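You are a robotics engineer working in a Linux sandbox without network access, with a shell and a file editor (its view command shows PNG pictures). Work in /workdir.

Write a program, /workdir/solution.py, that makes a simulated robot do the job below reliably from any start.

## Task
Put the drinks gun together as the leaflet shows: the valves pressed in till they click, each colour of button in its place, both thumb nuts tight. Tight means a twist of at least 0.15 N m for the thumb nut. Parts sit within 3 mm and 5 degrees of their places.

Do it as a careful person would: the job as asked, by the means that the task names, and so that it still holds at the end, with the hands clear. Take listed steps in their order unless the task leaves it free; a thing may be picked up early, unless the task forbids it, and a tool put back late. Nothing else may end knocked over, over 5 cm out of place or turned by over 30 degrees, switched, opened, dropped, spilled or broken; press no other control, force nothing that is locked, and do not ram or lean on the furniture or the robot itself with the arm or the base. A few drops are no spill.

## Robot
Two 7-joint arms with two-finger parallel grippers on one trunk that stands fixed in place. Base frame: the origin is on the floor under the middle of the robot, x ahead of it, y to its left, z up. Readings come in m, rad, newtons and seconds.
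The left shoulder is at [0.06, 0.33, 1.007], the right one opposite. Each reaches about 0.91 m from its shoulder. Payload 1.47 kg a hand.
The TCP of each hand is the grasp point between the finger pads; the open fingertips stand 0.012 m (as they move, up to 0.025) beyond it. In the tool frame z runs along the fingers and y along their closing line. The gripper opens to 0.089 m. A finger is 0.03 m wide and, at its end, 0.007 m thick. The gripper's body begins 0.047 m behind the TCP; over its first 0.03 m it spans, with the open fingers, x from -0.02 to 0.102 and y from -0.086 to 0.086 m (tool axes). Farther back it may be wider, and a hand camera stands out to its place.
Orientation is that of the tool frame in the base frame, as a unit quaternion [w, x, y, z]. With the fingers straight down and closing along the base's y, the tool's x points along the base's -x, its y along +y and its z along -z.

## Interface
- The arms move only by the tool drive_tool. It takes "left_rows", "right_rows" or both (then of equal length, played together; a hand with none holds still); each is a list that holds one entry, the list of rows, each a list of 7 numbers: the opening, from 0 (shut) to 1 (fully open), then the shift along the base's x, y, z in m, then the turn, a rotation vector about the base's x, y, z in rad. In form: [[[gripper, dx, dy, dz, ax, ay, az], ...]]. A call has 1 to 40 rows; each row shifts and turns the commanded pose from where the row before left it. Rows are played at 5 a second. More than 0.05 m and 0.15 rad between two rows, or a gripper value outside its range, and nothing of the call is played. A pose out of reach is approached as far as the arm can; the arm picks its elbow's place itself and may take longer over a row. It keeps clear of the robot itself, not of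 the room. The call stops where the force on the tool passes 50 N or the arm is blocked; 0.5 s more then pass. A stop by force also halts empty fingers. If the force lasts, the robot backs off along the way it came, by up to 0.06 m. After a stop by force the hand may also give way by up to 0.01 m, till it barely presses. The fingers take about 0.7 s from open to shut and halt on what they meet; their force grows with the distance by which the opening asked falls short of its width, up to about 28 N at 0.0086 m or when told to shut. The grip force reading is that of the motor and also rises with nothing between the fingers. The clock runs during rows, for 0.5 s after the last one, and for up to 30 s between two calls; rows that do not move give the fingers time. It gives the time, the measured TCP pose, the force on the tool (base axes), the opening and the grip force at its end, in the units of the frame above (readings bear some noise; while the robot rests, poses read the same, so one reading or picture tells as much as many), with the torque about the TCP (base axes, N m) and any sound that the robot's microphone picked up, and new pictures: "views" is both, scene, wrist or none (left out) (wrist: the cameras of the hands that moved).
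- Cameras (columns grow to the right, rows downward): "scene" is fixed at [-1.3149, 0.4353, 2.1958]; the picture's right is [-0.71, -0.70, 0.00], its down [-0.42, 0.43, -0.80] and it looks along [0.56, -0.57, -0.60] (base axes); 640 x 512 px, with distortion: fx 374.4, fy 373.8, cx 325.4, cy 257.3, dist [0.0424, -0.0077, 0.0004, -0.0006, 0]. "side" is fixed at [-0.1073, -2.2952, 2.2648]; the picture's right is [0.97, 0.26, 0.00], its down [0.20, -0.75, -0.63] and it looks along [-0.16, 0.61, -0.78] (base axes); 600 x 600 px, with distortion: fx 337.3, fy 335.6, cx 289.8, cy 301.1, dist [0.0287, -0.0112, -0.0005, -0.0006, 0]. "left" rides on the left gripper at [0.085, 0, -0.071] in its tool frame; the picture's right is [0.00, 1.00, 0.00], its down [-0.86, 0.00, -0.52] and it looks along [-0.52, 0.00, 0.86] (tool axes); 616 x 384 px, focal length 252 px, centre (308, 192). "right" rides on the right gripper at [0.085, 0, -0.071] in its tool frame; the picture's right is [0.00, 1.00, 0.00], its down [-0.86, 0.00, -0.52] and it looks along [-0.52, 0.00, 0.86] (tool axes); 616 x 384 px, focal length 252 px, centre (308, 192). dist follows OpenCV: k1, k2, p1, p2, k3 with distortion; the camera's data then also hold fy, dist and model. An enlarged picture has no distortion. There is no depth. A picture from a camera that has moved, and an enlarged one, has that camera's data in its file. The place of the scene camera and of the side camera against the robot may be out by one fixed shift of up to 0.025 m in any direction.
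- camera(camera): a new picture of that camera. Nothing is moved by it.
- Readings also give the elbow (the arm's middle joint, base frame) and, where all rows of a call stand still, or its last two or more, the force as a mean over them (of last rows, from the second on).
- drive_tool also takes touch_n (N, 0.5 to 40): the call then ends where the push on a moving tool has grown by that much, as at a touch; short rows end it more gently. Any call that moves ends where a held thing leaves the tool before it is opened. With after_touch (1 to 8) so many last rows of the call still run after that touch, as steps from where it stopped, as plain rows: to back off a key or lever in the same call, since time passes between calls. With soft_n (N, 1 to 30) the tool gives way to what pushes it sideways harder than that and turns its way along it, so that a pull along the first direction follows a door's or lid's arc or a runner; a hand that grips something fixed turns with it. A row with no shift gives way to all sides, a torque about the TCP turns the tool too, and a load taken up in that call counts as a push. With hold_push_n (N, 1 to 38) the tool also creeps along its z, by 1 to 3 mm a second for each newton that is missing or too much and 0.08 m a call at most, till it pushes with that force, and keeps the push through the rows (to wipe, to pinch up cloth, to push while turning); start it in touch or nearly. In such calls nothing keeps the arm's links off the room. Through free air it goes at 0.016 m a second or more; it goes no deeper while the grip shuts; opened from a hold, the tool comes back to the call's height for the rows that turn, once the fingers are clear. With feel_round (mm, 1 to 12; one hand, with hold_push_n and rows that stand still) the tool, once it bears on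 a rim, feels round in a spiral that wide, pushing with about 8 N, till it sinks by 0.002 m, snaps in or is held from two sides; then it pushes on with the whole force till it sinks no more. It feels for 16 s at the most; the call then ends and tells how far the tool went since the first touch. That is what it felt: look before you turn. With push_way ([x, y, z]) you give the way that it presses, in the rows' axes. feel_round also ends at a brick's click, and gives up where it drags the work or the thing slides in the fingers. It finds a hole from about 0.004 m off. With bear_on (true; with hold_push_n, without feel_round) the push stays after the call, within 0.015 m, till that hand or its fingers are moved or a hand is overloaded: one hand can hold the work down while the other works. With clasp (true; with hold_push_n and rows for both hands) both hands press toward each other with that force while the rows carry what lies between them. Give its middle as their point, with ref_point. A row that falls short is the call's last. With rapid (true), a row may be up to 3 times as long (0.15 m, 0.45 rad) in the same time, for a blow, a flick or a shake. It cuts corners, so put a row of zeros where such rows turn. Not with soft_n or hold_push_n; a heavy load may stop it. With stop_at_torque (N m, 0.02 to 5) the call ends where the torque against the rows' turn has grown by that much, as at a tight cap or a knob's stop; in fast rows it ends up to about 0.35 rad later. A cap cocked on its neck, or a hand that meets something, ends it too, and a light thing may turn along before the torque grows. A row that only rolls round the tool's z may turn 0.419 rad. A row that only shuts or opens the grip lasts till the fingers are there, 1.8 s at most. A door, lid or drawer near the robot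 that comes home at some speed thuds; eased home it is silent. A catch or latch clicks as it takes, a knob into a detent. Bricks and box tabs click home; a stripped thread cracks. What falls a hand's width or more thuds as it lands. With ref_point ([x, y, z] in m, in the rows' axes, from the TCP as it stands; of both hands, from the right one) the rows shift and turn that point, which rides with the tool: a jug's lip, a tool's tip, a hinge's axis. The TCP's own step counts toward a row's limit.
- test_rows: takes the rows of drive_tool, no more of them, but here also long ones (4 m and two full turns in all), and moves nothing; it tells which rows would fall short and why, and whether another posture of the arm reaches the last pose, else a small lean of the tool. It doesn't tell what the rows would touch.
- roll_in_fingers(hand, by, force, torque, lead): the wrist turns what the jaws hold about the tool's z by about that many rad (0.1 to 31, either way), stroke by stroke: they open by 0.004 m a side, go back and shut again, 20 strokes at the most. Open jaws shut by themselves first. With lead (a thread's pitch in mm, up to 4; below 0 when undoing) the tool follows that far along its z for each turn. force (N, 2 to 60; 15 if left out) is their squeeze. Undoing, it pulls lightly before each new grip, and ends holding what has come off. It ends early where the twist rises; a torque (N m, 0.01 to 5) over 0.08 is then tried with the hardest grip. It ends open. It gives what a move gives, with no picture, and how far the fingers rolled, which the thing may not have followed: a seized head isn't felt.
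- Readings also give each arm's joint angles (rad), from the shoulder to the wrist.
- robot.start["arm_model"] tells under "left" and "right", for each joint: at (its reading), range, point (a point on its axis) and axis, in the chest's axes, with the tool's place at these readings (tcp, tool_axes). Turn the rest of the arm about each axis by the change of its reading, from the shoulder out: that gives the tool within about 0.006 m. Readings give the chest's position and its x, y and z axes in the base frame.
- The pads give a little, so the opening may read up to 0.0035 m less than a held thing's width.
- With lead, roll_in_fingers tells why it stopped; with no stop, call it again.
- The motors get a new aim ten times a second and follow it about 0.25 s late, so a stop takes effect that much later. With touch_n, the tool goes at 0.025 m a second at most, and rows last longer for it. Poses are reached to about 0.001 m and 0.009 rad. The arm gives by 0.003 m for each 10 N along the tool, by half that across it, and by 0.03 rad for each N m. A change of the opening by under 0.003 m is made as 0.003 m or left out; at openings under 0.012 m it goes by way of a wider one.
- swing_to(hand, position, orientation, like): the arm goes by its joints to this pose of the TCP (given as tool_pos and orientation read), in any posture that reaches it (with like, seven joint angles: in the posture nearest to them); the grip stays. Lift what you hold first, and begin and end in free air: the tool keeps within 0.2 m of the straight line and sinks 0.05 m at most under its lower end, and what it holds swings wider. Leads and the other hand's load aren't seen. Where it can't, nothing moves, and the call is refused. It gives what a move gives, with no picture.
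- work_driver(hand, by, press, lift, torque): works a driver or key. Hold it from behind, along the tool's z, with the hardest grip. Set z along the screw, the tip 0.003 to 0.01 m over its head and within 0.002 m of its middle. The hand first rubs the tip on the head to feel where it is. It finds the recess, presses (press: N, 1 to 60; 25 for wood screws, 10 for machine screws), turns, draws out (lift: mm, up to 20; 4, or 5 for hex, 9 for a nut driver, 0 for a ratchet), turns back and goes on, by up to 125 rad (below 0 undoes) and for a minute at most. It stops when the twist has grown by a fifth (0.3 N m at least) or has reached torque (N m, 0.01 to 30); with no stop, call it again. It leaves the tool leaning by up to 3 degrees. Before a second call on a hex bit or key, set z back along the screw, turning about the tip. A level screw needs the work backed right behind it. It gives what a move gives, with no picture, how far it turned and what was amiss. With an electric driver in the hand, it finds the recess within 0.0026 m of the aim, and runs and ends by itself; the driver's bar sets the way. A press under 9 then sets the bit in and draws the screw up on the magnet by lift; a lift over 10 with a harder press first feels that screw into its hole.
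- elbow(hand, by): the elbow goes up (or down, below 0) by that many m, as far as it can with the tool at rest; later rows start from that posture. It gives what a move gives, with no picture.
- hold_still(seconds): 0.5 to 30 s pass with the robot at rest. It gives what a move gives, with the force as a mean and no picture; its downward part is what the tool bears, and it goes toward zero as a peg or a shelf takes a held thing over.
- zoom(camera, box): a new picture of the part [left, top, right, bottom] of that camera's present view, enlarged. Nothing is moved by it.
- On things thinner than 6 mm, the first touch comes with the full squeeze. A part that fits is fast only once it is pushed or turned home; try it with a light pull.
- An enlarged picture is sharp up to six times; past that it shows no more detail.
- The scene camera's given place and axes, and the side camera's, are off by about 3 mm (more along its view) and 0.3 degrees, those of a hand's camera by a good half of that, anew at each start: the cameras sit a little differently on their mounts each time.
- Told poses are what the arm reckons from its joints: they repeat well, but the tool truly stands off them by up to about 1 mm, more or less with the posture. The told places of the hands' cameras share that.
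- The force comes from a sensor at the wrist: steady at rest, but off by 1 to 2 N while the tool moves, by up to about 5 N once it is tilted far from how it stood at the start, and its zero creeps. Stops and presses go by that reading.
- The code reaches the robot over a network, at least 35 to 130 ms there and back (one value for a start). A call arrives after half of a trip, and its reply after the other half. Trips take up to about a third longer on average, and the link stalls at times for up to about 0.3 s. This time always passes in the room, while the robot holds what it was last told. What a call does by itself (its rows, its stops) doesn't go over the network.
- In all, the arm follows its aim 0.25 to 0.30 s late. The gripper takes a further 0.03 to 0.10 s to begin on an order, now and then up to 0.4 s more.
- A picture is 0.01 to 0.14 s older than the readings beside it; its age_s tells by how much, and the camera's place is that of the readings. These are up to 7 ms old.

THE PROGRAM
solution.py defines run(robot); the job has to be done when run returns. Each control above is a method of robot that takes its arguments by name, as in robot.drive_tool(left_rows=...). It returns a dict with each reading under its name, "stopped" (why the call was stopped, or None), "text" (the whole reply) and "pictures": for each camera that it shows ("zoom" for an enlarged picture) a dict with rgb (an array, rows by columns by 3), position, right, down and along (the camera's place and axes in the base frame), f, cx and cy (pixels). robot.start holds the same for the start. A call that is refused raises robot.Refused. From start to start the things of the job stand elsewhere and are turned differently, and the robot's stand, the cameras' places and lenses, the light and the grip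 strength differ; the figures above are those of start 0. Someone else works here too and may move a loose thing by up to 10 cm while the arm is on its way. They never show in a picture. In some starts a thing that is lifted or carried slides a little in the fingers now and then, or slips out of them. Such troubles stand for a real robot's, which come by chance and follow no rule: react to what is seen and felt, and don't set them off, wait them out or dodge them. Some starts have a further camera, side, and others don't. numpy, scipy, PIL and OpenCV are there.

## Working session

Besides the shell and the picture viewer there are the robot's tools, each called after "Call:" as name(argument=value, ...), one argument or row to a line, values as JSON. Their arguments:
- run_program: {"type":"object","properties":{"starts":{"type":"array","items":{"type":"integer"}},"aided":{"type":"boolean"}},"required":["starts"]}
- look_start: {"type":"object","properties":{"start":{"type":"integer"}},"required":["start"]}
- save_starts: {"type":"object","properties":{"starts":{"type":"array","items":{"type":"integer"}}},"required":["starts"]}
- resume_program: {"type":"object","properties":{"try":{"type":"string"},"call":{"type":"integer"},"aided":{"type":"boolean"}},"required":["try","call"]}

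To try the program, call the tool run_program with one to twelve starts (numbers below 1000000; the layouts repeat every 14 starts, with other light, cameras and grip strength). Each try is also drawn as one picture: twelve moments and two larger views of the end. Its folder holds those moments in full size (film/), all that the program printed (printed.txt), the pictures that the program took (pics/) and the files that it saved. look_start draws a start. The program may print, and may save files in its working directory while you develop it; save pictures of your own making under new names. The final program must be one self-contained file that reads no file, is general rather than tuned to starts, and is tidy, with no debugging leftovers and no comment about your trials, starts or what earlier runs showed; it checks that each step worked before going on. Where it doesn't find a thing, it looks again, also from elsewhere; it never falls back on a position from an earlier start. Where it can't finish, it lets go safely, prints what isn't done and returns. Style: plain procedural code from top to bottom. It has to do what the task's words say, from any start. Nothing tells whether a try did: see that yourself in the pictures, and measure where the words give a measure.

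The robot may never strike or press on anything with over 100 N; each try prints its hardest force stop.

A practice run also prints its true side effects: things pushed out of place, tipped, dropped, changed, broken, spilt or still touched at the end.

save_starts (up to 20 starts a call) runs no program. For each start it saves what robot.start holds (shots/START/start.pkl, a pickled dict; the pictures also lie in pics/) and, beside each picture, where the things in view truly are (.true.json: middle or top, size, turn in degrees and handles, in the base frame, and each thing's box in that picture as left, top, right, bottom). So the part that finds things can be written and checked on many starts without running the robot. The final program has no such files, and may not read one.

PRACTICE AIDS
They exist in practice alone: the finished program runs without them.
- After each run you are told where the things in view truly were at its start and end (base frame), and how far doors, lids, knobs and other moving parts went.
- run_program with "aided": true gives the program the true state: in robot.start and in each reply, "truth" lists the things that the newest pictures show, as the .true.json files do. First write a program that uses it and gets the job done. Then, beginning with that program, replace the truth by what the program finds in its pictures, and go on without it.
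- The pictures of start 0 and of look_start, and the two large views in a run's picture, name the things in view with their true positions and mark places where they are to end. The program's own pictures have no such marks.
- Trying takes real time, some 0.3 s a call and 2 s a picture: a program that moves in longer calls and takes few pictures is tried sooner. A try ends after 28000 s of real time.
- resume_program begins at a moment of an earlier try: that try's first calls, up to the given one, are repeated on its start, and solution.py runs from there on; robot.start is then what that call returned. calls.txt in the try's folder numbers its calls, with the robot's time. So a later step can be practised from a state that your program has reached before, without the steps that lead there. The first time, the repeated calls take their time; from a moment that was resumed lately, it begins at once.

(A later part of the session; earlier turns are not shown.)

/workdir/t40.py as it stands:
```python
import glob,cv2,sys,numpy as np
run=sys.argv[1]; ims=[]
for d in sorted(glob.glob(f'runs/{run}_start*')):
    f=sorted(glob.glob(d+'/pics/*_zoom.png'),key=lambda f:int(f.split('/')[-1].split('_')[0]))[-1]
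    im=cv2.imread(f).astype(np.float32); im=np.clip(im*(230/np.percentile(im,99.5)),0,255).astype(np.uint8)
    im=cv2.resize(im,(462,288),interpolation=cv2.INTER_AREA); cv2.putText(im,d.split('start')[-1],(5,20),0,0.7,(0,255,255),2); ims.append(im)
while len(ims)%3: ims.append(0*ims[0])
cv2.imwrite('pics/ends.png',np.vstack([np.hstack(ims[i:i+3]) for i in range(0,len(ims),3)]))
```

```bash
cd /workdir && cat src/a_head.py src/d_motion.py
```

```text
"""Put the drinks gun together: valves, retainer plate, buttons, face plate, thumb nuts.

The hands work leaning forward with the camera on the upper side, so that it looks
straight down. Every part is measured just before it is taken, again in the fingers,
and once more in its place. Lengths are in metres, angles in radians.
"""
import contextlib
import itertools

import cv2
import numpy as np
from scipy.ndimage import maximum_filter
from scipy.spatial.transform import Rotation

MM = 0.001
UP = np.array([0.0, 0.0, 1.0])
HANDS = ("left", "right")

# The hand and its camera, in the tool frame.
FULL_OPENING = 0.0887
CAMERA_PLACE = np.array([0.085, 0.0, -0.071])
CAMERA_AXES = np.array([[0.0, 1.0, 0.0], [-0.8563, 0.0, -0.5164], [-0.5164, 0.0, 0.8563]])
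JOINT_STIFFNESS = np.array([1150.0, 1150, 770, 770, 770, 615, 615])
TOOL_GIVE = np.array([0.15, 0.15, 0.3]) * MM
SWEEP_MARGIN = np.array([-5.0, 0, 2]) * MM  # how far the hand's body may dip while its fingertips push a thing along
EASY_POSTURE = np.array([0.0, -0.3, 0.0, 2.1, 0.0, 1.0, 0.0])

# The kit. Round parts are stacks of (radius, bottom, top). The gun's frame has its origin in
# the middle of its top face, x from the handle to the far stud and y to the left.
USUAL_TABLE_HEIGHT = 0.73
GUN_HEIGHT = 73.5 * MM
GUN_BLOCKS = np.array([  # middle x and y, half length and width, top, bottom
    [0, 0, 63, 28, 0, -25], [-118, 0, 56, 17, -2, -28], [-191, 0, 17, 11, -4, -26], [22, 0, 12, 12, -25, -58],
    [58, 0, 10, 35, -14, -74], [-54, 0, 14, 35, -14, -74], [-150, 0, 7, 18, -28, -74], [-47, 0, 118, 41, -69, -74],
    *[[x, y, 4, 4, -66, -74] for x in (0, -110) for y in (-32, 32)]]) * MM
HANDLE_TOP = np.array([-110.0, 0, -2]) * MM
STACKS = {"valve": np.array([[7.0, 0, 16], [5.0, 16, 31]]) * MM,
          "button": np.array([[9.5, 0, 1.5], [8.0, 1.5, 17]]) * MM,
          "nut": np.array([[6.7, 0, 11], [11.5, 11, 22]]) * MM}
RINGS = {"valve": np.array([[6.0, 0], [7, 5], [7, 11]]) * MM,  # further circles that show: radius, height
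         "button": np.array([[5.7, 0]]) * MM, "nut": np.array([[3.3, 0]]) * MM}
PLATES = {"retainer": {"thickness": 5 * MM, "hole": 5.9 * MM, "feet": 0.0},
          "face plate": {"thickness": 10 * MM, "hole": 9.0 * MM, "feet": 5 * MM}}
PLATE_HALF = np.array([62.0, 27.0]) * MM
REST_HEIGHT = 12 * MM
REST_BLOCKS = np.array([[38, 5, 39, 12], [-38, 5, 39, 12], [0, 38, 5, 4]]) * MM  # middle x, half length and width, top
VALVE_IN_RACK = 4 * MM
BORES = np.array([[x, y, 0.0] for x in (25, 0, -25) for y in (12.5, -12.5)]) * MM
LEAFLET_COLOURS = ("red", "yellow", "green", "orange", "white", "blue")
PART_COLOURS = {"valve": ("white",), "button": LEAFLET_COLOURS, "nut": ("yellow", "orange")}
TINTS = {  # hue and its spread, least and most saturation, brightness in the shade; all against the table's grey
    "valve": (46, 20, 0.08, 0.25, 0.8), "nut": (40, 14, 0.6, 1, 0.25),
    "red button": (350, 20, 0.4, 1, 0.25), "yellow button": (53, 21, 0.5, 1, 0.4),
    "green button": (128, 52, 0.35, 1, 0.2), "orange button": (21, 11, 0.6, 1, 0.4),
    "white button": (0, 180, 0, 0.12, 1.4), "blue button": (235, 50, 0.4, 1, 0.2)}
STUDS = np.array([[51.0, 0, 0], [-51.0, 0, 0]]) * MM
STUD_HEIGHT = 25 * MM
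SEAT_HEIGHTS = {"valve": -15.5 * MM, "retainer": 0.0, "button": 7 * MM, "face plate": 5 * MM, "nut": 15.5 * MM}

# How each part is held: how high over its foot the pads' lowest corners lie and how far behind
# its middle, its width there, and the openings for taking it and for letting it go.
GRIPS = {kind: dict(zip(("height", "behind", "width", "take", "release"), np.array(values) * MM))
         for kind, values in {"valve": (18.5, 2, 10, 24, 14), "button": (8, 1, 16, 29, 20),
                              "nut": (12, 1, 23, 36, 29), "retainer": (-3, 4, 54, 62, 60),
                              "face plate": (-2, 4, 54, 62, 60)}.items()}

# How each part goes in, as heights over its seat: where it first meets the gun, how far down the fingers
# take it, where it is well in and where it will do on a second go; then the pushes (N) that it may need.
ENTRIES = {kind: dict(zip(("rim", "deepest", "well in", "will do"), np.array(heights) * MM), pushes=pushes)
           for kind, heights, pushes in (("valve", (15.5, 6, 8.5, 12.5), (8, 13, 17, 20)),
                                         ("retainer", (25, 4, 11, 11), (2, 3, 4)),
                                         ("button", (8.5, 2, 5, 5), (4, 7, 12)),
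                                         ("face plate", (20, 2, 11, 11), (3, 4, 4, 5, 6)),
                                         ("nut", (9.5, 4, 7.5, 7.5), (3,)))}
NUT_STROKE = 0.8
TILTS = (-0.35, -0.2, 0.0, 0.25, 0.5, 0.75, 0.95, 1.1, 1.2)

# Where the cameras look the table over: x and y of the place under the camera, its height, and the
# y and the span of the picture's middle. The last two of the usual views look under the gun.
USUAL_VIEWS = ((-0.015, -0.125, 0.3, -0.125, 0.27), (-0.195, -0.125, 0.3, -0.125, 0.27), (-0.03, -0.18, 0.19, 0, 0.17),
               (-0.03, 0.18, 0.19, 0, 0.17), (-0.195, 0.125, 0.3, 0.125, 0.27), (-0.015, 0.125, 0.3, 0.125, 0.27))
FURTHER_VIEWS = ((0.06, 0.25, 0.3, 0.25, 0.3), (-0.14, 0.25, 0.3, 0.25, 0.3), (-0.2, 0, 0.25, 0, 0.3),
                 (0.08, 0, 0.3, 0, 0.3), (0.06, -0.25, 0.3, -0.25, 0.3), (-0.14, -0.25, 0.3, -0.25, 0.3))

state = {}


class Trouble(Exception):
    """A step did not work out; the caller looks again and tries anew."""


# ---------------------------------------------------------------- geometry

def turn(vector):
    return Rotation.from_rotvec(vector).as_matrix()


def about_z(angle):
    return turn(UP * angle)


def heading(yaw):
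    return np.array([np.cos(yaw), np.sin(yaw), 0.0])


def yaw_of(axes):
    return np.arctan2(axes[1, 0], axes[0, 0])


def wrap(angle, period=2 * np.pi):
    return (angle + period / 2) % period - period / 2


def unit(vectors):
    return vectors / np.linalg.norm(vectors, axis=-1, keepdims=True)


def raised(pose, height):
    return pose[0] + height * UP, pose[1]


def between(a, b, share):
    return a[0] + share * (b[0] - a[0]), turn(share * Rotation.from_matrix(b[1] @ a[1].T).as_rotvec()) @ a[1]


def on_gun(points):
    """Points of the gun's frame in the base frame."""
    return state["gun"][0] + np.asarray(points) @ state["gun"][1].T


def table_height():
    return state["gun"][0][2] - GUN_HEIGHT


def leaning(yaw, tilt, roll=0.0):
    """Tool axes: fingers down, their tips swung forward along yaw by tilt, the camera on top."""
    z = np.sin(tilt) * heading(yaw) - np.cos(tilt) * UP
    x = np.cos(tilt) * heading(yaw) + np.sin(tilt) * UP
    return turn(roll * heading(yaw)) @ np.column_stack([x, np.cross(z, x), z])


# ---------------------------------------------------------------- moving and looking

def call(control, **arguments):
    try:
        reply = getattr(state["robot"], control)(**arguments)
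    except state["robot"].Refused as refusal:
        raise Trouble(f"{control} was refused: {refusal}") from refusal
    if "left_tool_pos" in reply:
        state["reading"] = reply
    trace(control, arguments, reply)  #DEV
    return reply


def reading(hand, name):
    return np.array(state["reading"][f"{hand}_{name}"])


def pose(hand):
    axes = Rotation.from_quat(np.roll(reading(hand, "orientation"), -1)).as_matrix()
    return reading(hand, "tool_pos") - state["sag"][hand] * UP, axes


def row(hand, shift=(0, 0, 0), rotation=(0, 0, 0)):
    return [float(v) for v in (np.clip(state["jaws"][hand] / FULL_OPENING, 0, 1), *shift, *rotation)]


def rows_through(hand, poses, pace, turn_pace=0.12):
    rows = []
    for (p0, a0), (p1, a1) in zip([state["aim"][hand]] + list(poses), poses):
        rotation = Rotation.from_matrix(a1 @ a0.T).as_rotvec()
        count = int(max(1, np.ceil(np.linalg.norm(p1 - p0) / pace), np.ceil(np.linalg.norm(rotation) / turn_pace)))
        rows += [row(hand, (p1 - p0) / count, rotation / count)] * count
    return rows


def play(hand, rows, **options):
    """Play rows and keep count of the commanded pose, which is finer than the motors' steps."""
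    track = [state["aim"][hand]]
    reply = call("drive_tool", **{f"{hand}_rows": [rows]}, **options)
    for step in np.repeat(np.array(rows) / 10, 10, axis=0):
        track.append((track[-1][0] + step[1:4], turn(step[4:]) @ track[-1][1]))
    place, axes = pose(hand)
    if "on the row's line" in reply["text"]:
        track.append(min(track, key=lambda p: np.linalg.norm(p[0] - place) + 0.01 * np.linalg.norm(p[1] - axes)))
    elif reply["stopped"] or "out of reach" in reply["text"]:
        track.append((place, axes))
    state["aim"][hand] = track[-1]
    if state["held"] and "left the tool" in (reply["stopped"] or ""):
        raise Trouble("the part slipped out of the fingers")
    return reply


def go(hand, *poses, pace=0.04, settle=0, **options):
    """Move through poses. Gives why the move was stopped, or None."""
    rows = rows_through(hand, poses, pace) + [row(hand)] * settle
    for first in range(0, len(rows), 40):
        stopped = play(hand, rows[first:first + 40], **options)["stopped"]
        if stopped:
            return stopped
    return None


def mend_aim(hand):
    """Draw the counted pose toward the measured one while the hand rests in free air, for each stop puts it off."""
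    miss = np.linalg.norm(pose(hand)[0] - state["aim"][hand][0])
    state["aim"][hand] = between(state["aim"][hand], pose(hand), 1 - 0.6 / max(1, miss / MM))


def move(hand, *poses, **options):
    """Move through free air."""
    stopped = go(hand, *poses, **options)
    if "left the tool" in (stopped or ""):
        stopped = go(hand, poses[-1], **options)
    if stopped or np.linalg.norm(pose(hand)[0] - poses[-1][0]) > 8 * MM:
        raise Trouble(f"the {hand} hand did not get where it was sent ({stopped or 'out of reach'})")
    if options.get("settle"):
        mend_aim(hand)


def settle_at(hand, target):
    """Go to a pose in free air and correct what the motors' coarse steps leave over."""
    move(hand, target, pace=0.01, settle=1)
    miss = (target[0] - pose(hand)[0]) * [1, 1, 0]
    if np.linalg.norm(miss) > 0.7 * MM:
        play(hand, [row(hand, 0.6 * miss), row(hand)])


def lift(hand, height, pace=0.01):
    move(hand, raised(state["aim"][hand], height), pace=pace)


def feel_down(hand, depth, touch=3.0, pace=1.5 * MM):
    """Sink straight down till the hand touches something. Gives whether it did."""
    state["rest_force"][hand] = reading(hand, "contact_force")
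    return bool(go(hand, raised(state["aim"][hand], -depth), pace=pace, touch_n=touch))


def wiggle(hand):
    """Circle and twist a little, so that what the hand bears on can slip off an edge into its hole."""
    place, axes = state["aim"][hand]
    circuit = [(place + 1.3 * MM * heading(angle), about_z(0.012 * np.sin(1.5 * angle)) @ axes)
               for angle in np.arange(16) * np.pi / 4]
    go(hand, *circuit, (place, axes), settle=2)


def set_jaws(hand, opening):
    state["jaws"][hand] = opening
    play(hand, [row(hand)])
    return float(reading(hand, "opening"))


def give(hand):
    """How the tool's pose yields to a force and a torque on it, as a 6 x 6 matrix."""
    model = state["arm_model"][hand]
    axes, origin, joints = np.array(state["reading"]["chest axes"]).T, np.zeros(3), []
    for point, axis, start, angle in zip(model["point"], model["axis"], model["at"], reading(hand, "joint angles")):
        point, axis = axes @ point + origin, axes @ unit(np.array(axis))
        joints.append((point, axis))
        step = turn(axis * (angle - start))
        axes, origin = step @ axes, step @ (origin - point) + point
    tcp = axes @ model["tcp"] + origin
    jacobian = np.array([[*np.cross(axis, tcp - point), *axis] for point, axis in joints]).T
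    matrix = jacobian / JOINT_STIFFNESS @ jacobian.T
    tool = pose(hand)[1]
    matrix[:3, :3] += tool * TOOL_GIVE @ tool.T
    return matrix


def force(hand):
    return reading(hand, "contact_force") - state["rest_force"][hand]


def bear_down(hand, push):
    """Lean on what the hand touches with this force, straight down. Gives the reply."""
    step = give(hand)[:, :3] @ (force(hand) - push * UP)
    return play(hand, [row(hand, step[:3] / 2, step[3:] / 2)] * 2 + [row(hand)] * 2)


def look(hand, point=None, span=None):
    """A picture from a hand; with a point, enlarged so that it is about span high there."""
    if point is None:
        raw = call("camera", camera=hand)["pictures"][hand]
    else:
        place, axes = pose(hand)
        seen = CAMERA_AXES @ ((point - place) @ axes - state["mount"][hand])
        centre, f = state["lens"][hand]
        half = centre * np.clip(f * span / (2 * centre[1] * max(seen[2], 0.02)), 1 / 6, 1)
        middle = np.clip(centre + f * seen[:2] / max(seen[2], 0.02), half, 2 * centre - half)
        box = [float(v) for v in (*(middle - half), *(middle + half))]
        raw = call("zoom", camera=hand, box=box)["pictures"]["zoom"]
    pic = prepared(raw, hand)
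    pic.update(hand=hand, opening=float(reading(hand, "opening")))
    keep(pic)  #DEV
    return pic


def calibrate_camera(hand):
    """Find how the camera sits on its mount from the outline of the open fingers."""
    pic = look(hand, pose(hand)[0], 0.075)
    shift, _, support = fit_edges([(pic, moved(finger_model(), pic["tcp"], pic["tool"]))], pic["tcp"],
                                  [slide(axis, 6 * MM) for axis in pic["tool"].T], step=0.8 * MM)
    if support > 0.55:
        state["mount"][hand] = state["mount"][hand] - shift @ pic["tool"]
        state["calibrated"].add(hand)
    log("mount", hand, state["mount"][hand] / MM, support)  #DEV


def begin(robot):
    state.clear()
    state.update(robot=robot, reading=robot.start, arm_model=robot.start["arm_model"], calibrated=set(),
                 rest_force={}, aim={}, jaws={}, told_mount={}, mount={}, lens={}, shoulder={},
                 working=None, held=None, gun=None, seen_from=None, built=[], loose=[], fixtures={},
                 zeroed={}, first_views={}, wanted=[], mishaps=[], wariness=1, sag=dict.fromkeys(HANDS, 0.0))
    for hand in HANDS:
        raw = robot.start["pictures"][hand]
        axes = np.array([raw["right"], raw["down"], raw["along"]]).T @ CAMERA_AXES
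        state["told_mount"][hand] = state["mount"][hand] = (raw["position"] - pose(hand)[0]) @ axes
        state["lens"][hand] = np.array([raw["cx"], raw["cy"]]), raw["f"]
        state["jaws"][hand], state["aim"][hand] = FULL_OPENING, pose(hand)
        state["shoulder"][hand] = robot.start["chest position"] + (
            np.array(robot.start["arm_model"][hand]["point"][0]) @ robot.start["chest axes"])
```

```bash
cd /workdir && cat src/h_job.py; cat x27.py; cat x29.py
```

```text
# ---------------------------------------------------------------- the job

def feel_top(hand, point, yaw, tilt, above, opening=0.0):
    """Touch a level top near point with the fingertips. Gives the pose for point and the height over it."""
    target = corner_pose(point, yaw, tilt, opening)
    state["jaws"][hand] = opening
    move(hand, raised(target, above + 6 * MM), settle=2)
    settle_at(hand, raised(target, above))
    touched = feel_down(hand, above + 7 * MM)
    height = pose(hand)[0][2] - target[0][2] - 0.4 * MM
    log("top", touched, (pose(hand)[0] - target[0]) / MM)  #DEV
    if not touched or height < -4.5 * MM:
        raise Trouble("it is not in its place")
    return target, height


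def press_home(plan, left):
    """Press a valve that stands in its bore with the shut fingers till it clicks."""
    hand, top = plan["hand"], on_gun(plan["seat"]) + part_height("valve") * UP
    lift(hand, 0.02)
    for _ in range(3):
        target, _ = feel_top(hand, top, plan["yaw"], plan["tilt"], left + 4 * MM)
        clicked = any("snap" in str(bear_down(hand, push).get("heard")) for push in (14, 21, 27, 33, 38, 43))
        bear_down(hand, 3)
        height = pose(hand)[0][2] - target[0][2]
        log("pressed", clicked, height / MM)  #DEV
        move(hand, raised(target, 0.03), pace=0.012)
        if height < (4 if clicked else 2.5) * MM:
            return
    raise Trouble("it did not click home")


def pat_down(plan, left):
    """Feel with the fingertips on its long edges whether a plate lies on its seat, and work it down if not."""
    hand, (kind, seat) = plan["hand"], state["built"][-1]
    lift(hand, 0.03)
    for push in (4, 7, 10, 14, 0):
        target, left = feel_top(hand, on_gun(seat) + part_height(kind) * UP, plan["yaw"], plan["tilt"],
                                left + 4 * MM, opening=0.046)
        if left < 1.5 * MM or not push:
            break
        bear_down(hand, push)
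        wiggle(hand)
    move(hand, raised(target, 0.04), pace=0.012)
    if left > 2.8 * MM:
        raise Trouble("it does not lie flat on its seat")


def round_the_stud(stud, start, angle):
    angles = np.linspace(0, angle, int(np.ceil(abs(angle) / 0.11)) + 1)[1:]
    return [(stud + about_z(a) @ (start[0] - stud), about_z(a) @ start[1]) for a in angles]


def start_thread(plan):
    """Turn the nut on its stud under a light push till a light pull no longer lifts it."""
    hand, stud, start = plan["hand"], held_pose(plan["hand"])[0], pose(plan["hand"])
    for _ in range(9):
        preload = give(hand)[:3, :3] @ (-2.5 * UP)
        stroke = [start] + round_the_stud(stud, start, -NUT_STROKE)
        if go(hand, *[(place + preload, axes) for place, axes in stroke], stop_at_torque=0.25):
            return
        end = stroke[-1]
        go(hand, (end[0] - preload, end[1]), settle=3)
        pull = force(hand)[2]
        log("pull", pull, (pose(hand)[0] - end[0]) / MM)  #DEV
        go(hand, end)
        if pull < -1.2:
            return
        held = state["held"]
        release(hand)
        move(hand, *round_the_stud(stud, end, NUT_STROKE), settle=1)
        set_jaws(hand, 0.0)
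        state["held"] = held
        if not holding(hand):
            raise Trouble("the nut fell off its stud")
    raise Trouble("the nut did not take the thread")


def tighten(plan):
    """Spin a started nut down by stroking its rim with the pads, then turn it tight in a grip.

    It is tight once three strokes in a row meet the twist asked. Each is then played to its end
    with the pads slipping, because a hand that was stopped swings back a little.
    """
    hand, tilt, first = plan["hand"], plan["tilt"], plan["yaw"]
    yaw, foot, opening = first - NUT_STROKE / 2, on_gun(plan["seat"]), GRIPS["nut"]["release"]

    def beside(ahead, left):
        return grip_pose("nut", foot + about_z(yaw) @ [ahead * MM, left * MM, 0], yaw, tilt)

    def spin_down(cycles):
        move(hand, beside(0, 0), pace=0.01)
        strokes = [beside(*corner) for corner in ((-9, -7), (0, -7), (9, -7), (9, 7), (0, 7), (-9, 7))]
        go(hand, beside(-9, 0), *strokes * cycles, beside(-9, 0), beside(0, 0))

    def thread_left():
        move(hand, raised(beside(0, 0), 0.022))
        _, height = feel_top(hand, foot + part_height("nut") * UP, yaw, tilt, 8 * MM, opening=0.012)
        move(hand, raised(beside(0, 0), 0.022))
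        set_jaws(hand, opening)
        return height

    def twist(least):
        start = grip_pose("nut", foot, first, tilt)
        move(hand, start, pace=0.01, settle=1)
        if set_jaws(hand, 0.0) < 0.018:
            raise Trouble("the nut is not on its stud")
        stroke = round_the_stud(foot, start, -NUT_STROKE)
        resisted = "torque" in (go(hand, *stroke, stop_at_torque=least) or "")
        log("stroke", least, resisted, yaw_of(pose(hand)[1]) - first)  #DEV
        if resisted:
            go(hand, stroke[-1])
        set_jaws(hand, opening)
        return resisted

    spin_down(27)
    for again, least in enumerate((0.22, 0.22, 0.22, 0.2, 0.2, 0.18, 0.16)):
        tight = twist(least) and twist(least) and twist(least)
        left = thread_left()
        if tight and left < (2.2 + 0.25 * again) * MM:
            return
        spin_down(int(np.clip(4 + left / (0.25 * MM), 4, 24)))
    raise Trouble("the nut did not come tight")


def check_seated(name, plan):
    """Look at the gun from above: a button or a plate has to show on its seat."""
    kind, seat = state["built"][-1]
    pic = inspect_gun(plan["hand"], plan["yaw"])
    if kind not in ("valve", "nut"):
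        place = on_gun(seat)
        (found, _), support = match_part([pic], name, (place, state["gun"][1]), level_slides(4 * MM), step=0.8 * MM)
        log("seated", name, (found - place) / MM, support)  #DEV
        if support < 0.28 or np.linalg.norm(found - place) > 2.8 * MM:
            raise Trouble("it does not sit in its place")


def loose_part(name):
    """The loose part of this name to take next: one that has strayed, else the nearest."""
    parts = [part for part in state["loose"] if part["name"] == name]
    if not parts:
        raise Trouble("it is nowhere to be seen")
    shoulder = state["shoulder"][state["working"]]
    return min(parts, key=lambda part: np.linalg.norm(part["pose"][0] - shoulder) - ("sure" in part))


def fetch(part, seats):
    """Take a part, after setting it right if it can't be taken well as it lies. Gives the plan for it."""
    for _ in range(8):
        plan = best_plan(part, seats)
        bother = plan["pick_cost"] if plan else np.inf
        grips = best_grips(part) if part["kind"] in STACKS and bother > 14 else []
        least = min([bother - 8] + [grip["cost"] for grip in grips])
        sweep = best_sweep(part, part) if least > 22 else None
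        if sweep and sweep["cost"] < least:
            part = sweep_out(part, sweep)
        elif grips and grips[0]["cost"] + 8 < bother:
            part = set_right(part, grips)
        elif plan:
            log("PLAN", part["name"], plan["hand"], "cost", plan["cost"], bother, plan["style"], "yaws", yaw_of(plan["pick"][1]), plan["yaw"])  #DEV
            hand, yaw = state["seen_from"] or (None, 0.0)
            if hand != plan["hand"] or (part["kind"] in PLATES and abs(wrap(yaw - plan["yaw"])) > 0.3):
                inspect_gun(plan["hand"], plan["yaw"])
            take(part, plan)
            return plan
        else:
            part = make_room(part)
    raise Trouble("it does not stand free yet")


def sits_on(part, seat):
    offset, upright = part["pose"][0] - on_gun(seat), part["pose"][1][2, 2] > 0.99
    return upright and np.hypot(*offset[:2]) < 3.5 * MM and offset[2] < ENTRIES[part["kind"]]["rim"]


def return_to(part, plan):
    """Come back to a part that already sits on its seat, and grip it if it is a nut. Gives its height over the seat."""
    hand, kind = plan["hand"], part["kind"]
    inspect_gun(hand, plan["yaw"])
    left = part["pose"][0][2] - on_gun(plan["seat"])[2]
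    part["pose"] = on_gun(plan["seat"]) + left * UP, part["pose"][1]
    target = grip_pose(kind, part["pose"][0], plan["yaw"], plan["tilt"])
    state["jaws"][hand] = GRIPS[kind]["release"]
    travel(hand, raised(target, 0.04))
    state["loose"] = [other for other in state["loose"] if other is not part]
    if kind == "nut":
        grasp(hand, part, [raised(target, 0.04), target], GRIPS[kind]["width"])
    return left + 2 * MM


def install(name, places):
    """Fetch a part and fit it at a free one of these places; after trouble, look round and try again.

    If the trouble lasts, a part that has strayed is searched for anew, for it may have been mistaken.
    """
    kind, count, plan = kind_of(name), len(state["built"]), None
    seats = [place + SEAT_HEIGHTS[kind] * UP for place in places]
    seats = [seat for seat in seats if not any(np.allclose(seat, taken) for _, taken in state["built"])]
    for attempt in range(9):
        try:
            if attempt:
                back_off()
            if attempt and attempt % 3 == 0:
                state["loose"] = [part for part in state["loose"] if part["name"] != name or "sure" not in part]
            if plan and kind == "button" and missing(name):
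                state["loose"].append({"kind": kind, "name": name, "pose": (on_gun(plan["seat"]), state["gun"][1])})
            if attempt or missing(name):
                take_stock()
                snapshot()  #DEV
            part = loose_part(name)
            if plan and sits_on(part, plan["seat"]):
                left = return_to(part, plan)
            else:
                plan = fetch(part, seats)
                left = insert(plan)
            if kind == "nut":
                start_thread(plan)
            if state["held"]:
                release(plan["hand"])
            state["built"].append((kind, plan["seat"]))
            if kind == "valve":
                press_home(plan, left)
            elif kind in PLATES:
                pat_down(plan, left)
            elif kind == "nut":
                tighten(plan)
            else:
                lift(plan["hand"], 0.03)
            check_seated(name, plan)
            state["wanted"].remove(name)
            checkpoint(f"b{count + 1}")  #DEV
            return
        except Trouble as trouble:
            print(f"{name}: {trouble}")
            log("TROUBLE", name, trouble)  #DEV
            del state["built"][count:]
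            state["seen_from"] = None
    raise Trouble(f"the {name} could not be fitted")


def stand_clear():
    """Leave the working hand empty and away from the work."""
    hand = state["working"]
    if hand is None:
        return
    with contextlib.suppress(Trouble):
        if state["gun"] is not None and state["wanted"]:
            back_off()
    with contextlib.suppress(Trouble):
        if holding(hand):
            feel_down(hand, pose(hand)[0][2] - table_height(), touch=4.0, pace=4 * MM)
            release(hand)
            lift(hand, 0.045)
    with contextlib.suppress(Trouble):
        if not holding(hand):
            park(hand)


def run(robot):
    steps = [("valve", [bore]) for bore in BORES] + [("retainer", [np.zeros(3)])]
    steps += [(f"{colour} button", [bore]) for colour, bore in zip(LEAFLET_COLOURS, BORES)]
    steps += [("face plate", [np.zeros(3)]), ("nut", STUDS), ("nut", STUDS)]
    begin(robot)
    state["wanted"] = [name for name, _ in steps]
    try:
        find_gun()
        state["gun"] = raised(state["gun"], feel_handle(state["working"]))
        survey_kit()
        checkpoint("b0")  #DEV
        for name, places in steps:
            install(name, places)
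        print("The drinks gun is put together.")
    except Trouble as trouble:
        print(f"Stopped: {trouble}. Not done: {', '.join(state['wanted'])}.")
    stand_clear()


def run(robot):
    steps = [(f"{colour} button", [bore]) for colour, bore in zip(LEAFLET_COLOURS, BORES)]
    steps += [("face plate", [np.zeros(3)]), ("nut", STUDS), ("nut", STUDS)]
    robot.start['pictures'] = {h: robot.camera(camera=h)['pictures'][h] for h in HANDS}
    if 'arm_model' not in robot.start:
        robot.start['arm_model'] = _pk.load(open('/workdir/shots/117/start.pkl', 'rb'))['arm_model']
    begin(robot)
    state['wanted'] = [name for name, _ in steps]
    state['built'] = [('valve', b + SEAT_HEIGHTS['valve'] * UP) for b in BORES] + [('retainer', np.zeros(3))]
    state['gun'] = (np.array([0.755, 0.015, 0.8035]), np.eye(3)); state['working'] = 'left'
    inspect_gun('left', 0.0)
    survey_kit()
    state['loose'] = [p for p in state['loose'] if p['name'] != 'red button']
    try:
        for name, places in steps[:2]:
            install(name, places)
    except Trouble as t:
        print('stopped', t)
    stand_clear()


def run(robot):
    print(robot.start['text'][:1100])
    print({h: robot.start['arm_model'][h]['range'] for h in HANDS} if 'arm_model' in robot.start else None)
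```

```bash
cd /workdir && cat src/g_handle.py; cat build.py; sed -n 170,260p runs/060_start135/calls.txt | cut -c1-200; cat runs/060_start135/printed.txt | head -40
```

```text
# ---------------------------------------------------------------- taking and placing

def grip_pose(kind, place, yaw, tilt, shift=0.0, roll=0.0, higher=0.0):
    """The tool's pose for holding an upright part whose foot is at place."""
    grip = GRIPS[kind]
    corner = place + (grip["height"] + higher) * UP + (shift - grip["behind"]) * heading(yaw)
    return corner_pose(corner, yaw, tilt, grip["width"], roll)


def pick_pose(part, angle, style):
    """The tool's pose for taking a part as it lies, turned by angle from the part's own yaw."""
    (place, axes), (offset, tool) = part["pose"], grip_pose(part["kind"], np.zeros(3), angle, *style)
    return place + axes @ offset, axes @ tool


def lifts_free(part, pick):
    """Whether a part and the fingers, shut on it or on nothing, can rise straight up."""
    pads = pad_points(GRIPS[part["kind"]]["width"])
    return not under_gun(np.vstack([outline_of(part), pick[0] + np.vstack([pads, pads * [1, 0, 1]]) @ pick[1].T]))


def plans_for(part, seats, hand):
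    """The ways for a hand to take a part and to put it on one of the seats, each with its cost.

    A plate close to the gun is taken off its middle or with the hand rolled away, one that lies flat higher up.
    """
    kind, blocks = part["kind"], obstacles(part)
    taking, leaving = hand_points(GRIPS[kind]["take"]), hand_points(GRIPS[kind]["release"])
    turns, shifts, rolls, heights = np.radians(np.arange(-180, 180, 15)), [0], [0], [0]
    if kind in PLATES:
        turns, shifts, rolls = (0, np.pi), (0, -0.01, 0.01), (0, -0.08, 0.08, -0.16, 0.16, -0.24, 0.24)
        heights = [0, 1.3 * MM - GRIPS[kind]["height"]]
    for style in itertools.product((0.45, 0.55, 0.65, 0.75), shifts, rolls, heights):
        tilt, shift, roll, higher = style
        if kind in PLATES and GRIPS[kind]["height"] + higher + PLATE_HALF[1] * abs(roll) > part_height(kind) - 3.5 * MM:
            continue
        base = ((tilt - 0.65) / 0.14) ** 2 + 250 * abs(shift) + 30 * abs(roll) + 2000 * higher
        base += 4 * (hand != state["working"])
        picks = [pick_pose(part, angle, style) for angle in turns]
        pick_costs = [pose_cost(hand, pick, taking, blocks) if lifts_free(part, pick) else np.inf for pick in picks]
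        for seat, end_turn in itertools.product(seats, turns) if np.isfinite(min(pick_costs)) else ():
            foot = on_gun(seat) + (ENTRIES[kind]["deepest"] + 0.04 * abs(roll)) * UP
            yaw = yaw_of(state["gun"][1]) + end_turn
            end = grip_pose(kind, foot, yaw, *style)
            end_cost = pose_cost(hand, end, leaving, blocks)
            if kind == "nut":
                end_cost += reach_cost(hand, grip_pose(kind, foot, yaw - NUT_STROKE, tilt))
            for pick, pick_cost, pick_turn in zip(picks, pick_costs, turns):
                straight = kind in PLATES or (kind == "button" and pick_turn == end_turn)
                cost = base + pick_cost + end_cost + 0.2 * abs(pick_turn - end_turn)
                cost += 7 * (kind == "button" and not straight)
                if np.isfinite(cost):
                    yield {"cost": cost, "hand": hand, "seat": seat, "style": style, "tilt": tilt, "pick": pick,
                           "pick_turn": pick_turn, "pick_cost": pick_cost, "end": end, "yaw": yaw, "straight": straight}


def best_plan(part, seats):
    """The easiest way to take a part straight to one of the seats, or None."""
    if part["pose"][1][2, 2] < (0.7 if part["kind"] in PLATES else 0.999):
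        return None
    plans = sorted((plan for hand in HANDS for plan in plans_for(part, seats, hand)), key=lambda plan: plan["cost"])
    if not plans:
        return None
    hand = plans[0]["hand"]
    use(hand)
    for plan in [plan for plan in plans if plan["hand"] == hand and plan["cost"] < plans[0]["cost"] + 6][:24:3]:
        pick, end = plan["pick"], plan["end"]
        if reachable(hand, [raised(pick, 0.1), pick, raised(pick, 0.1), raised(end, 0.05), end]):
            return plan
    return plans[0]


def measure_loose(hand, part):
    """Measure a part from close above, where the hand now is. Gives whether it shows there."""
    kind, (place, axes) = part["kind"], part["pose"]
    pic = look(hand, middle_of(kind, place, axes), 0.16 if kind in PLATES else 0.06)
    freedoms = level_slides(6 * MM) + [spin(UP, 0.06)] if kind in PLATES else level_slides(9 * MM)
    step = (0.8 if kind in PLATES else 0.5) * MM
    fitted, support = match_part([pic], part["name"], part["pose"], freedoms, screens_of(part), step=step)
    log("measure", part["name"], (fitted[0] - place) / MM, fitted[0] / MM, support)  #DEV
    if support < (0.5 if kind in PLATES else 0.27):
        return False
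    if kind == "button" and axes[2, 2] > 0.999:
        fitted = fitted[0], about_z(label_yaw(pic, fitted[0], yaw_of(axes)))
    part["pose"] = fitted
    return True


def grasp(hand, part, approach, width, slack=3 * MM, in_hand=None):
    """Follow the approach till the open jaws are round a part, and shut them."""
    state["mishaps"].append(approach[-1])
    creep(hand, *approach[1:])
    shut = set_jaws(hand, 0.0) + MM
    if shut < 6 * MM or abs(shut - width) > slack:
        raise Trouble("the fingers did not shut on it")
    state["mishaps"].pop()
    state["loose"] = [other for other in state["loose"] if other is not part]
    place, axes = pose(hand)
    in_hand = in_hand or ((part["pose"][0] - place) @ axes, axes.T @ part["pose"][1])
    state["held"] = dict(part, in_hand=in_hand, width=max(width, shut))


def take(part, plan):
    hand, kind, yaw = plan["hand"], part["kind"], yaw_of(part["pose"][1])
    come_to(hand, raised(plan["pick"], 0.075 if kind in PLATES else 0.04), GRIPS[kind]["take"], plan["yaw"])
    if not measure_loose(hand, part):
        raise Trouble("it is no longer where it was seen")
    label_turn = (yaw_of(part["pose"][1]) - yaw) * (kind == "button")
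    target = pick_pose(part, plan["pick_turn"] - label_turn, plan["style"])
    move(hand, raised(target, 0.04), settle=1)
    grasp(hand, part, [raised(target, 0.04), target], GRIPS[kind]["width"])
    move(hand, raised(target, 0.012), raised(target, 0.04), pace=7 * MM)


def holding(hand):
    return bool(state["held"]) and state["jaws"][hand] == 0 and reading(hand, "opening") > 5 * MM


def held_pose(hand):
    (place, axes), (offset, turned) = pose(hand), state["held"]["in_hand"]
    return place + axes @ offset, axes @ turned


def measure_held(hand):
    """See how the part now sits between the pads: it can slide along them and pitch."""
    if not holding(hand):
        raise Trouble("the part slipped out of the fingers")
    kind, (place, axes), start = state["held"]["kind"], pose(hand), held_pose(hand)
    ahead, side = start[1].T[:2] if kind in PLATES else (heading(yaw_of(axes)), axes[:, 1])
    pic = look(hand, start[0] + part_height(kind) * UP, 0.15 if kind in PLATES else 0.05)
    if kind in PLATES:
        coarse = [slide(ahead, 8 * MM), slide(side, 0.8 * MM), slide(UP, 3 * MM), spin(side, 0.1)]
        fine = [slide(side, MM), slide(UP, MM), spin(ahead, 0.1), spin(UP, 0.01)]
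        fitted, _ = fit_part([pic], kind, *start, coarse, step=0.8 * MM)
        fitted, support = fit_part([pic], kind, *fitted, fine)
    else:
        fitted, support = fit_part([pic], kind, *start, [slide(ahead, 7 * MM), slide(side, MM)])
        pitched, better = fit_part([pic], kind, *fitted, [slide(ahead, 5 * MM), spin(side, 0.25)])
        log("  pitched", (pitched[0] - start[0]) @ ahead / MM, Rotation.from_matrix(pitched[1] @ start[1].T).as_rotvec() @ side, better)  #DEV
        if better > support + 0.04:
            fitted, support = pitched, better
    log("held", np.array([ahead, side, UP]) @ (fitted[0] - start[0]) / MM, np.array([ahead, side, UP]) @ Rotation.from_matrix(fitted[1] @ start[1].T).as_rotvec() / MM, support)  #DEV
    if support > 0.3:
        state["held"]["in_hand"] = (fitted[0] - place) @ axes, axes.T @ fitted[1]


def seat_pose(plan):
    """The tool's pose that has the held part upright on its seat."""
    offset, turned = state["held"]["in_hand"]
    axes = plan["end"][1]
    axes = Rotation.align_vectors([UP], [axes @ turned[:, 2]])[0].as_matrix() @ axes
    if plan["straight"]:
        askew = wrap(yaw_of(state["gun"][1]) - yaw_of(axes @ turned), np.pi)
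        axes = about_z(np.clip(askew, -0.12, 0.12)) @ axes
    return on_gun(plan["seat"]) - axes @ offset, axes


def work_in(hand, kind, level):
    """Sink the held part toward its seat, pushing harder where it sticks. Gives the height left over it."""
    entry = ENTRIES[kind]
    feel_down(hand, pose(hand)[0][2] - level - entry["deepest"])
    for push in entry["pushes"]:
        left = pose(hand)[0][2] - level
        log("left", push, left / MM)  #DEV
        if left < entry["deepest"] + 2 * MM or (push > 8 and left > entry["rim"] - 1.2 * MM):
            break
        bear_down(hand, push)
        if kind in PLATES:
            wiggle(hand)
            if force(hand)[2] < push - 1:
                rest = pose(hand)[0][2] - level - entry["deepest"]
                go(hand, raised(state["aim"][hand], -rest), pace=1.5 * MM, touch_n=3)
    left = pose(hand)[0][2] - level
    if force(hand)[2] > 2.5:
        bear_down(hand, 0)
    return left


def insert(plan):
    """Work the held part into its seat, a little aside if it lands on the rim. Gives the height left over the seat."""
    hand, kind = plan["hand"], state["held"]["kind"]
    entry = ENTRIES[kind]
    travel(hand, raised(seat_pose(plan), obstacles()[:, -1].max() + 0.015 - on_gun(plan["seat"])[2]))
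    for again, aside in enumerate(np.array([(0, 0), (0, 0), (1.5, 0), (-1.5, 0), (0, 1.3), (0, -1.3)]) * MM):
        measure_held(hand)
        place, axes = seat_pose(plan)
        place = place + about_z(plan["yaw"]) @ np.append(aside, 0)
        settle_at(hand, raised((place, axes), entry["rim"] + 5 * MM))
        left = work_in(hand, kind, place[2])
        log("in", left / MM, (pose(hand)[0] - place) / MM)  #DEV
        if left < entry["will do" if again else "well in"] and holding(hand):
            return left
        move(hand, raised(pose(hand), entry["rim"] + 8 * MM - left), pace=6 * MM, settle=1)
    raise Trouble("it would not go into its place")


def release(hand):
    set_jaws(hand, GRIPS[state["held"]["kind"]]["release"])
    state["held"] = None
import sys, glob
src=''.join(open(f).read() for f in sorted(glob.glob('src/*.py')))
if sys.argv[1]=='final':
    src=''.join(l for l in src.splitlines(True) if '#DEV' not in l)
else:
    src+=open('devhooks.py').read()
    if sys.argv[1]!='dev': src+=''.join(open(a).read() for a in sys.argv[1:])
open('solution.py','w').write(src)
compile(src,'solution.py','exec')
170 212.4 s test_rows
171 218.4 s drive_tool
172 219.8 s drive_tool
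173 222.1 s drive_tool
174 223.1 s drive_tool
175 224.7 s drive_tool
176 225.0 s test_rows
177 229.2 s drive_tool
178 229.3 s zoom
179 229.6 s test_rows
180 231.4 s drive_tool
181 231.5 s zoom
182 240.8 s test_rows
183 240.9 s test_rows
184 244.5 s drive_tool
185 244.6 s zoom
186 245.9 s drive_tool
187 248.2 s drive_tool
188 249.2 s drive_tool
189 251.2 s drive_tool
190 251.8 s test_rows
191 251.9 s test_rows
192 251.9 s test_rows
193 252.0 s test_rows
194 256.2 s drive_tool
195 257.4 s drive_tool
196 257.6 s test_rows
197 257.7 s test_rows
198 257.8 s test_rows
199 259.2 s drive_tool
200 259.7 s test_rows
201 259.8 s test_rows
202 261.4 s drive_tool
203 262.4 s drive_tool
204 265.7 s swing_to
205 265.8 s test_rows
206 265.9 s test_rows
207 265.9 s test_rows
208 268.6 s drive_tool
209 269.5 s test_rows
210 269.6 s test_rows
211 273.3 s drive_tool
212 274.4 s drive_tool
213 277.5 s swing_to
214 277.7 s test_rows
215 277.8 s test_rows
216 277.9 s test_rows
217 280.3 s drive_tool
218 281.1 s test_rows
219 281.2 s test_rows
220 284.8 s drive_tool
221 285.8 s drive_tool
222 288.6 s swing_to
223 288.7 s test_rows
224 288.9 s test_rows
225 289.0 s test_rows
226 291.4 s drive_tool
227 292.0 s test_rows
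228 292.2 s test_rows
229 295.9 s drive_tool
230 296.7 s drive_tool
231 298.9 s swing_to
232 299.0 s test_rows
233 299.2 s test_rows
234 299.4 s test_rows
235 301.2 s drive_tool
236 301.9 s test_rows
237 302.0 s test_rows
238 306.2 s drive_tool
239 307.2 s drive_tool
240 307.5 s test_rows
241 307.6 s test_rows
242 307.9 s test_rows
243 309.5 s drive_tool
244 310.2 s test_rows
245 310.2 s test_rows
246 311.7 s drive_tool
247 312.7 s drive_tool
248 315.9 s swing_to
249 316.1 s test_rows
250 316.1 s test_rows
251 316.2 s test_rows
252 318.9 s drive_tool
253 319.5 s test_rows
254 319.6 s test_rows
255 322.4 s drive_tool
256 323.4 s drive_tool
257 326.6 s swing_to
258 326.7 s test_rows
259 326.8 s test_rows
260 326.9 s test_rows
valve: the part slipped out of the fingers
valve: swing_to was refused: it found no way there; nothing moved
valve: swing_to was refused: it found no way there; nothing moved
valve: swing_to was refused: it found no way there; nothing moved
valve: swing_to was refused: it found no way there; nothing moved
valve: swing_to was refused: it found no way there; nothing moved
valve: swing_to was refused: it found no way there; nothing moved
valve: swing_to was refused: it found no way there; nothing moved
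valve: swing_to was refused: it found no way there; nothing moved
Stopped: the valve could not be fitted. Not done: valve, valve, valve, retainer, red button, yellow button, green button, orange button, white button, blue button, face plate, nut, nut.
```

```bash
cd /workdir && cat runs/061_start135/printed.txt | head -30; cat devhooks.py; python3 t40.py 060
```

```text
clock: 256.2
left_tool_pos: [0.5373, 0.2112, 0.809]
left_orientation: [-0.017, 0.978, -0.124, -0.167]
left_contact_force: [-0.3, -0.7, 0.6]
left_mean force: [-0.1, -0.72, 0.76]
left_moment: [0.09, -0.07, -0.04]
left_opening: 0.0101
left_gripper_force: 28.4
left_joint angles: [-2.714, -1.314, 2.395, 0.665, -2.478, -1.656, 2.878]
left_elbow: [0.342, 0.2411, 1.044]
right_tool_pos: [0.3596, -0.3794, 1.0369]
right_orientation: [0.0, 0.969, 0.0, 0.246]
right_contact_force: [-0.6, 0.0, 0.5]
right_mean force: [-0.66, 0.02, 0.39]
right_moment: [0.01, -0.04, 0.0]
right_opening: 0.0889
right_gripper_force: 0.0
right_joint angles: [-0.302, -1.059, 0.054, 2.786, 0.213, 0.941, -0.347]
right_elbow: [-0.1581, -0.259, 1.1959]
left joints allow a turn about the tool's z of: [6.109, -0.175]
chest position: [-0.0, -0.0, 1.007]
chest axes: [[1.0, 0.0, 0.0], [0.0, 1.0, 0.0], [0.0, 0.0, 1.0]]
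{'left': [[-3.05433, 3.05433], [-2.02458, 2.05949], [-3.05433, 3.05433], [-0.05236, 3.15905], [-3.05433, 3.05433], [-1.65806, 3.10669], [-3.05433, 3.05433]], 'right': [[-3.05433, 3.05433], [-2.02458, 2.05949], [-3.05433, 3.05433], [-0.05236, 3.15905], [-3.05433, 3.05433], [-1.65806, 3.10669], [-3.05433, 3.05433]]}

# ---- dev hooks
import pickle as _pk, re as _re, time as _time
np.set_printoptions(precision=2, suppress=True, linewidth=200)
_N = [0]; _T = [None]; _LOG = open('log.txt', 'w')
def log(*a):
    print(f"[{_N[0]}]", *[round(float(x), 3) if isinstance(x, (float, np.floating)) else x for x in a], file=_LOG, flush=True)
def trace(control, arguments, reply):
    _N[0] += 1
    if 'truth' in reply: _T[0] = reply['truth']
    if control in ('zoom', 'camera'): return
    hands = [h for h in HANDS if h + '_rows' in arguments or arguments.get('hand') == h] or (list(HANDS) if control == 'hold_still' else [])
    extra = [l for l in reply['text'].split('\n') if not _re.match(r'(clock|left_|right_|chest|(left|right) joints allow)', l)]
    opts = {k: v for k, v in arguments.items() if not k.endswith('_rows') and k not in ('hand','like','position','orientation')}
    extra = [l for l in extra if not l.startswith('stops so far')]
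    newkeys = [k for k in reply if not _re.match(r'(clock|left|right|chest|text|stopped|pictures|truth|stops|heard)', k)]
    if newkeys: extra.append(str({k: reply[k] for k in newkeys}))
    if control == 'test_rows':
        log('  test', extra); return
    for h in hands:
        log(' ', control[:5], h[0], len(arguments.get(h + '_rows', [[]])[0]), opts or '', 't', reply['clock'], np.array(reply[h + '_tool_pos']) * 1000, 'F', reply.get(h + '_mean force', reply[h + '_contact_force']), 'M', reply[h + '_moment'], 'w', round(reply[h + '_opening'] * 1000, 1), reply[h + '_gripper_force'], 'j', np.array(reply[h + '_joint angles']), _re.sub(r'; the commanded pose now.*got','',' | '.join(extra)).replace('the force on the tool changed by as much as was asked','touch'))
def keep(pic):
    d = {k: v for k, v in pic.items() if k != 'rgb'}
    d['png'] = cv2.imencode('.png', pic['rgb'].astype(np.uint8))[1]
    d['state'] = {k: v for k, v in state.items() if k not in ('robot', 'reading', 'first_views')}
    pic['n'] = d['n'] = _N[0]; d['truth'] = _T[0]
    _pk.dump(d, open(f'p{_N[0]:04d}.pkl', 'wb'))

def checkpoint(name):
    log('CHECKPOINT', name)
    _pk.dump((_N[0], {k: v for k, v in state.items() if k != 'robot' and (k != 'first_views' or name == 'b0')}), open(f'cp_{name}.pkl', 'wb'))
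def restore(robot, run, name):
    n, d = _pk.load(open(f'/workdir/runs/{run}/cp_{name}.pkl', 'rb')); _N[0] = n
    state.update(d); state['robot'] = robot
    state['first_views'] = _pk.load(open(f'/workdir/runs/{run}/cp_b0.pkl', 'rb'))[1]['first_views']
E3 = np.eye(3)
def restore_at(robot, run, name, n, **jaws):
    restore(robot, run, name); _N[0] = n; state['reading'] = robot.start
    for h in HANDS: state['aim'][h] = pose(h)
    state['jaws'].update(jaws)
def snapshot():
    r = state['robot'].camera(camera='side' if 'side' in state['robot'].start['pictures'] else 'scene'); _N[0] += 1
    if 'truth' in r:
        log('TRUTH', *[f"{t['name'][:6]}{t['centre']}t{t['tilt']}y{t['yaw']}" for t in r['truth']])
```

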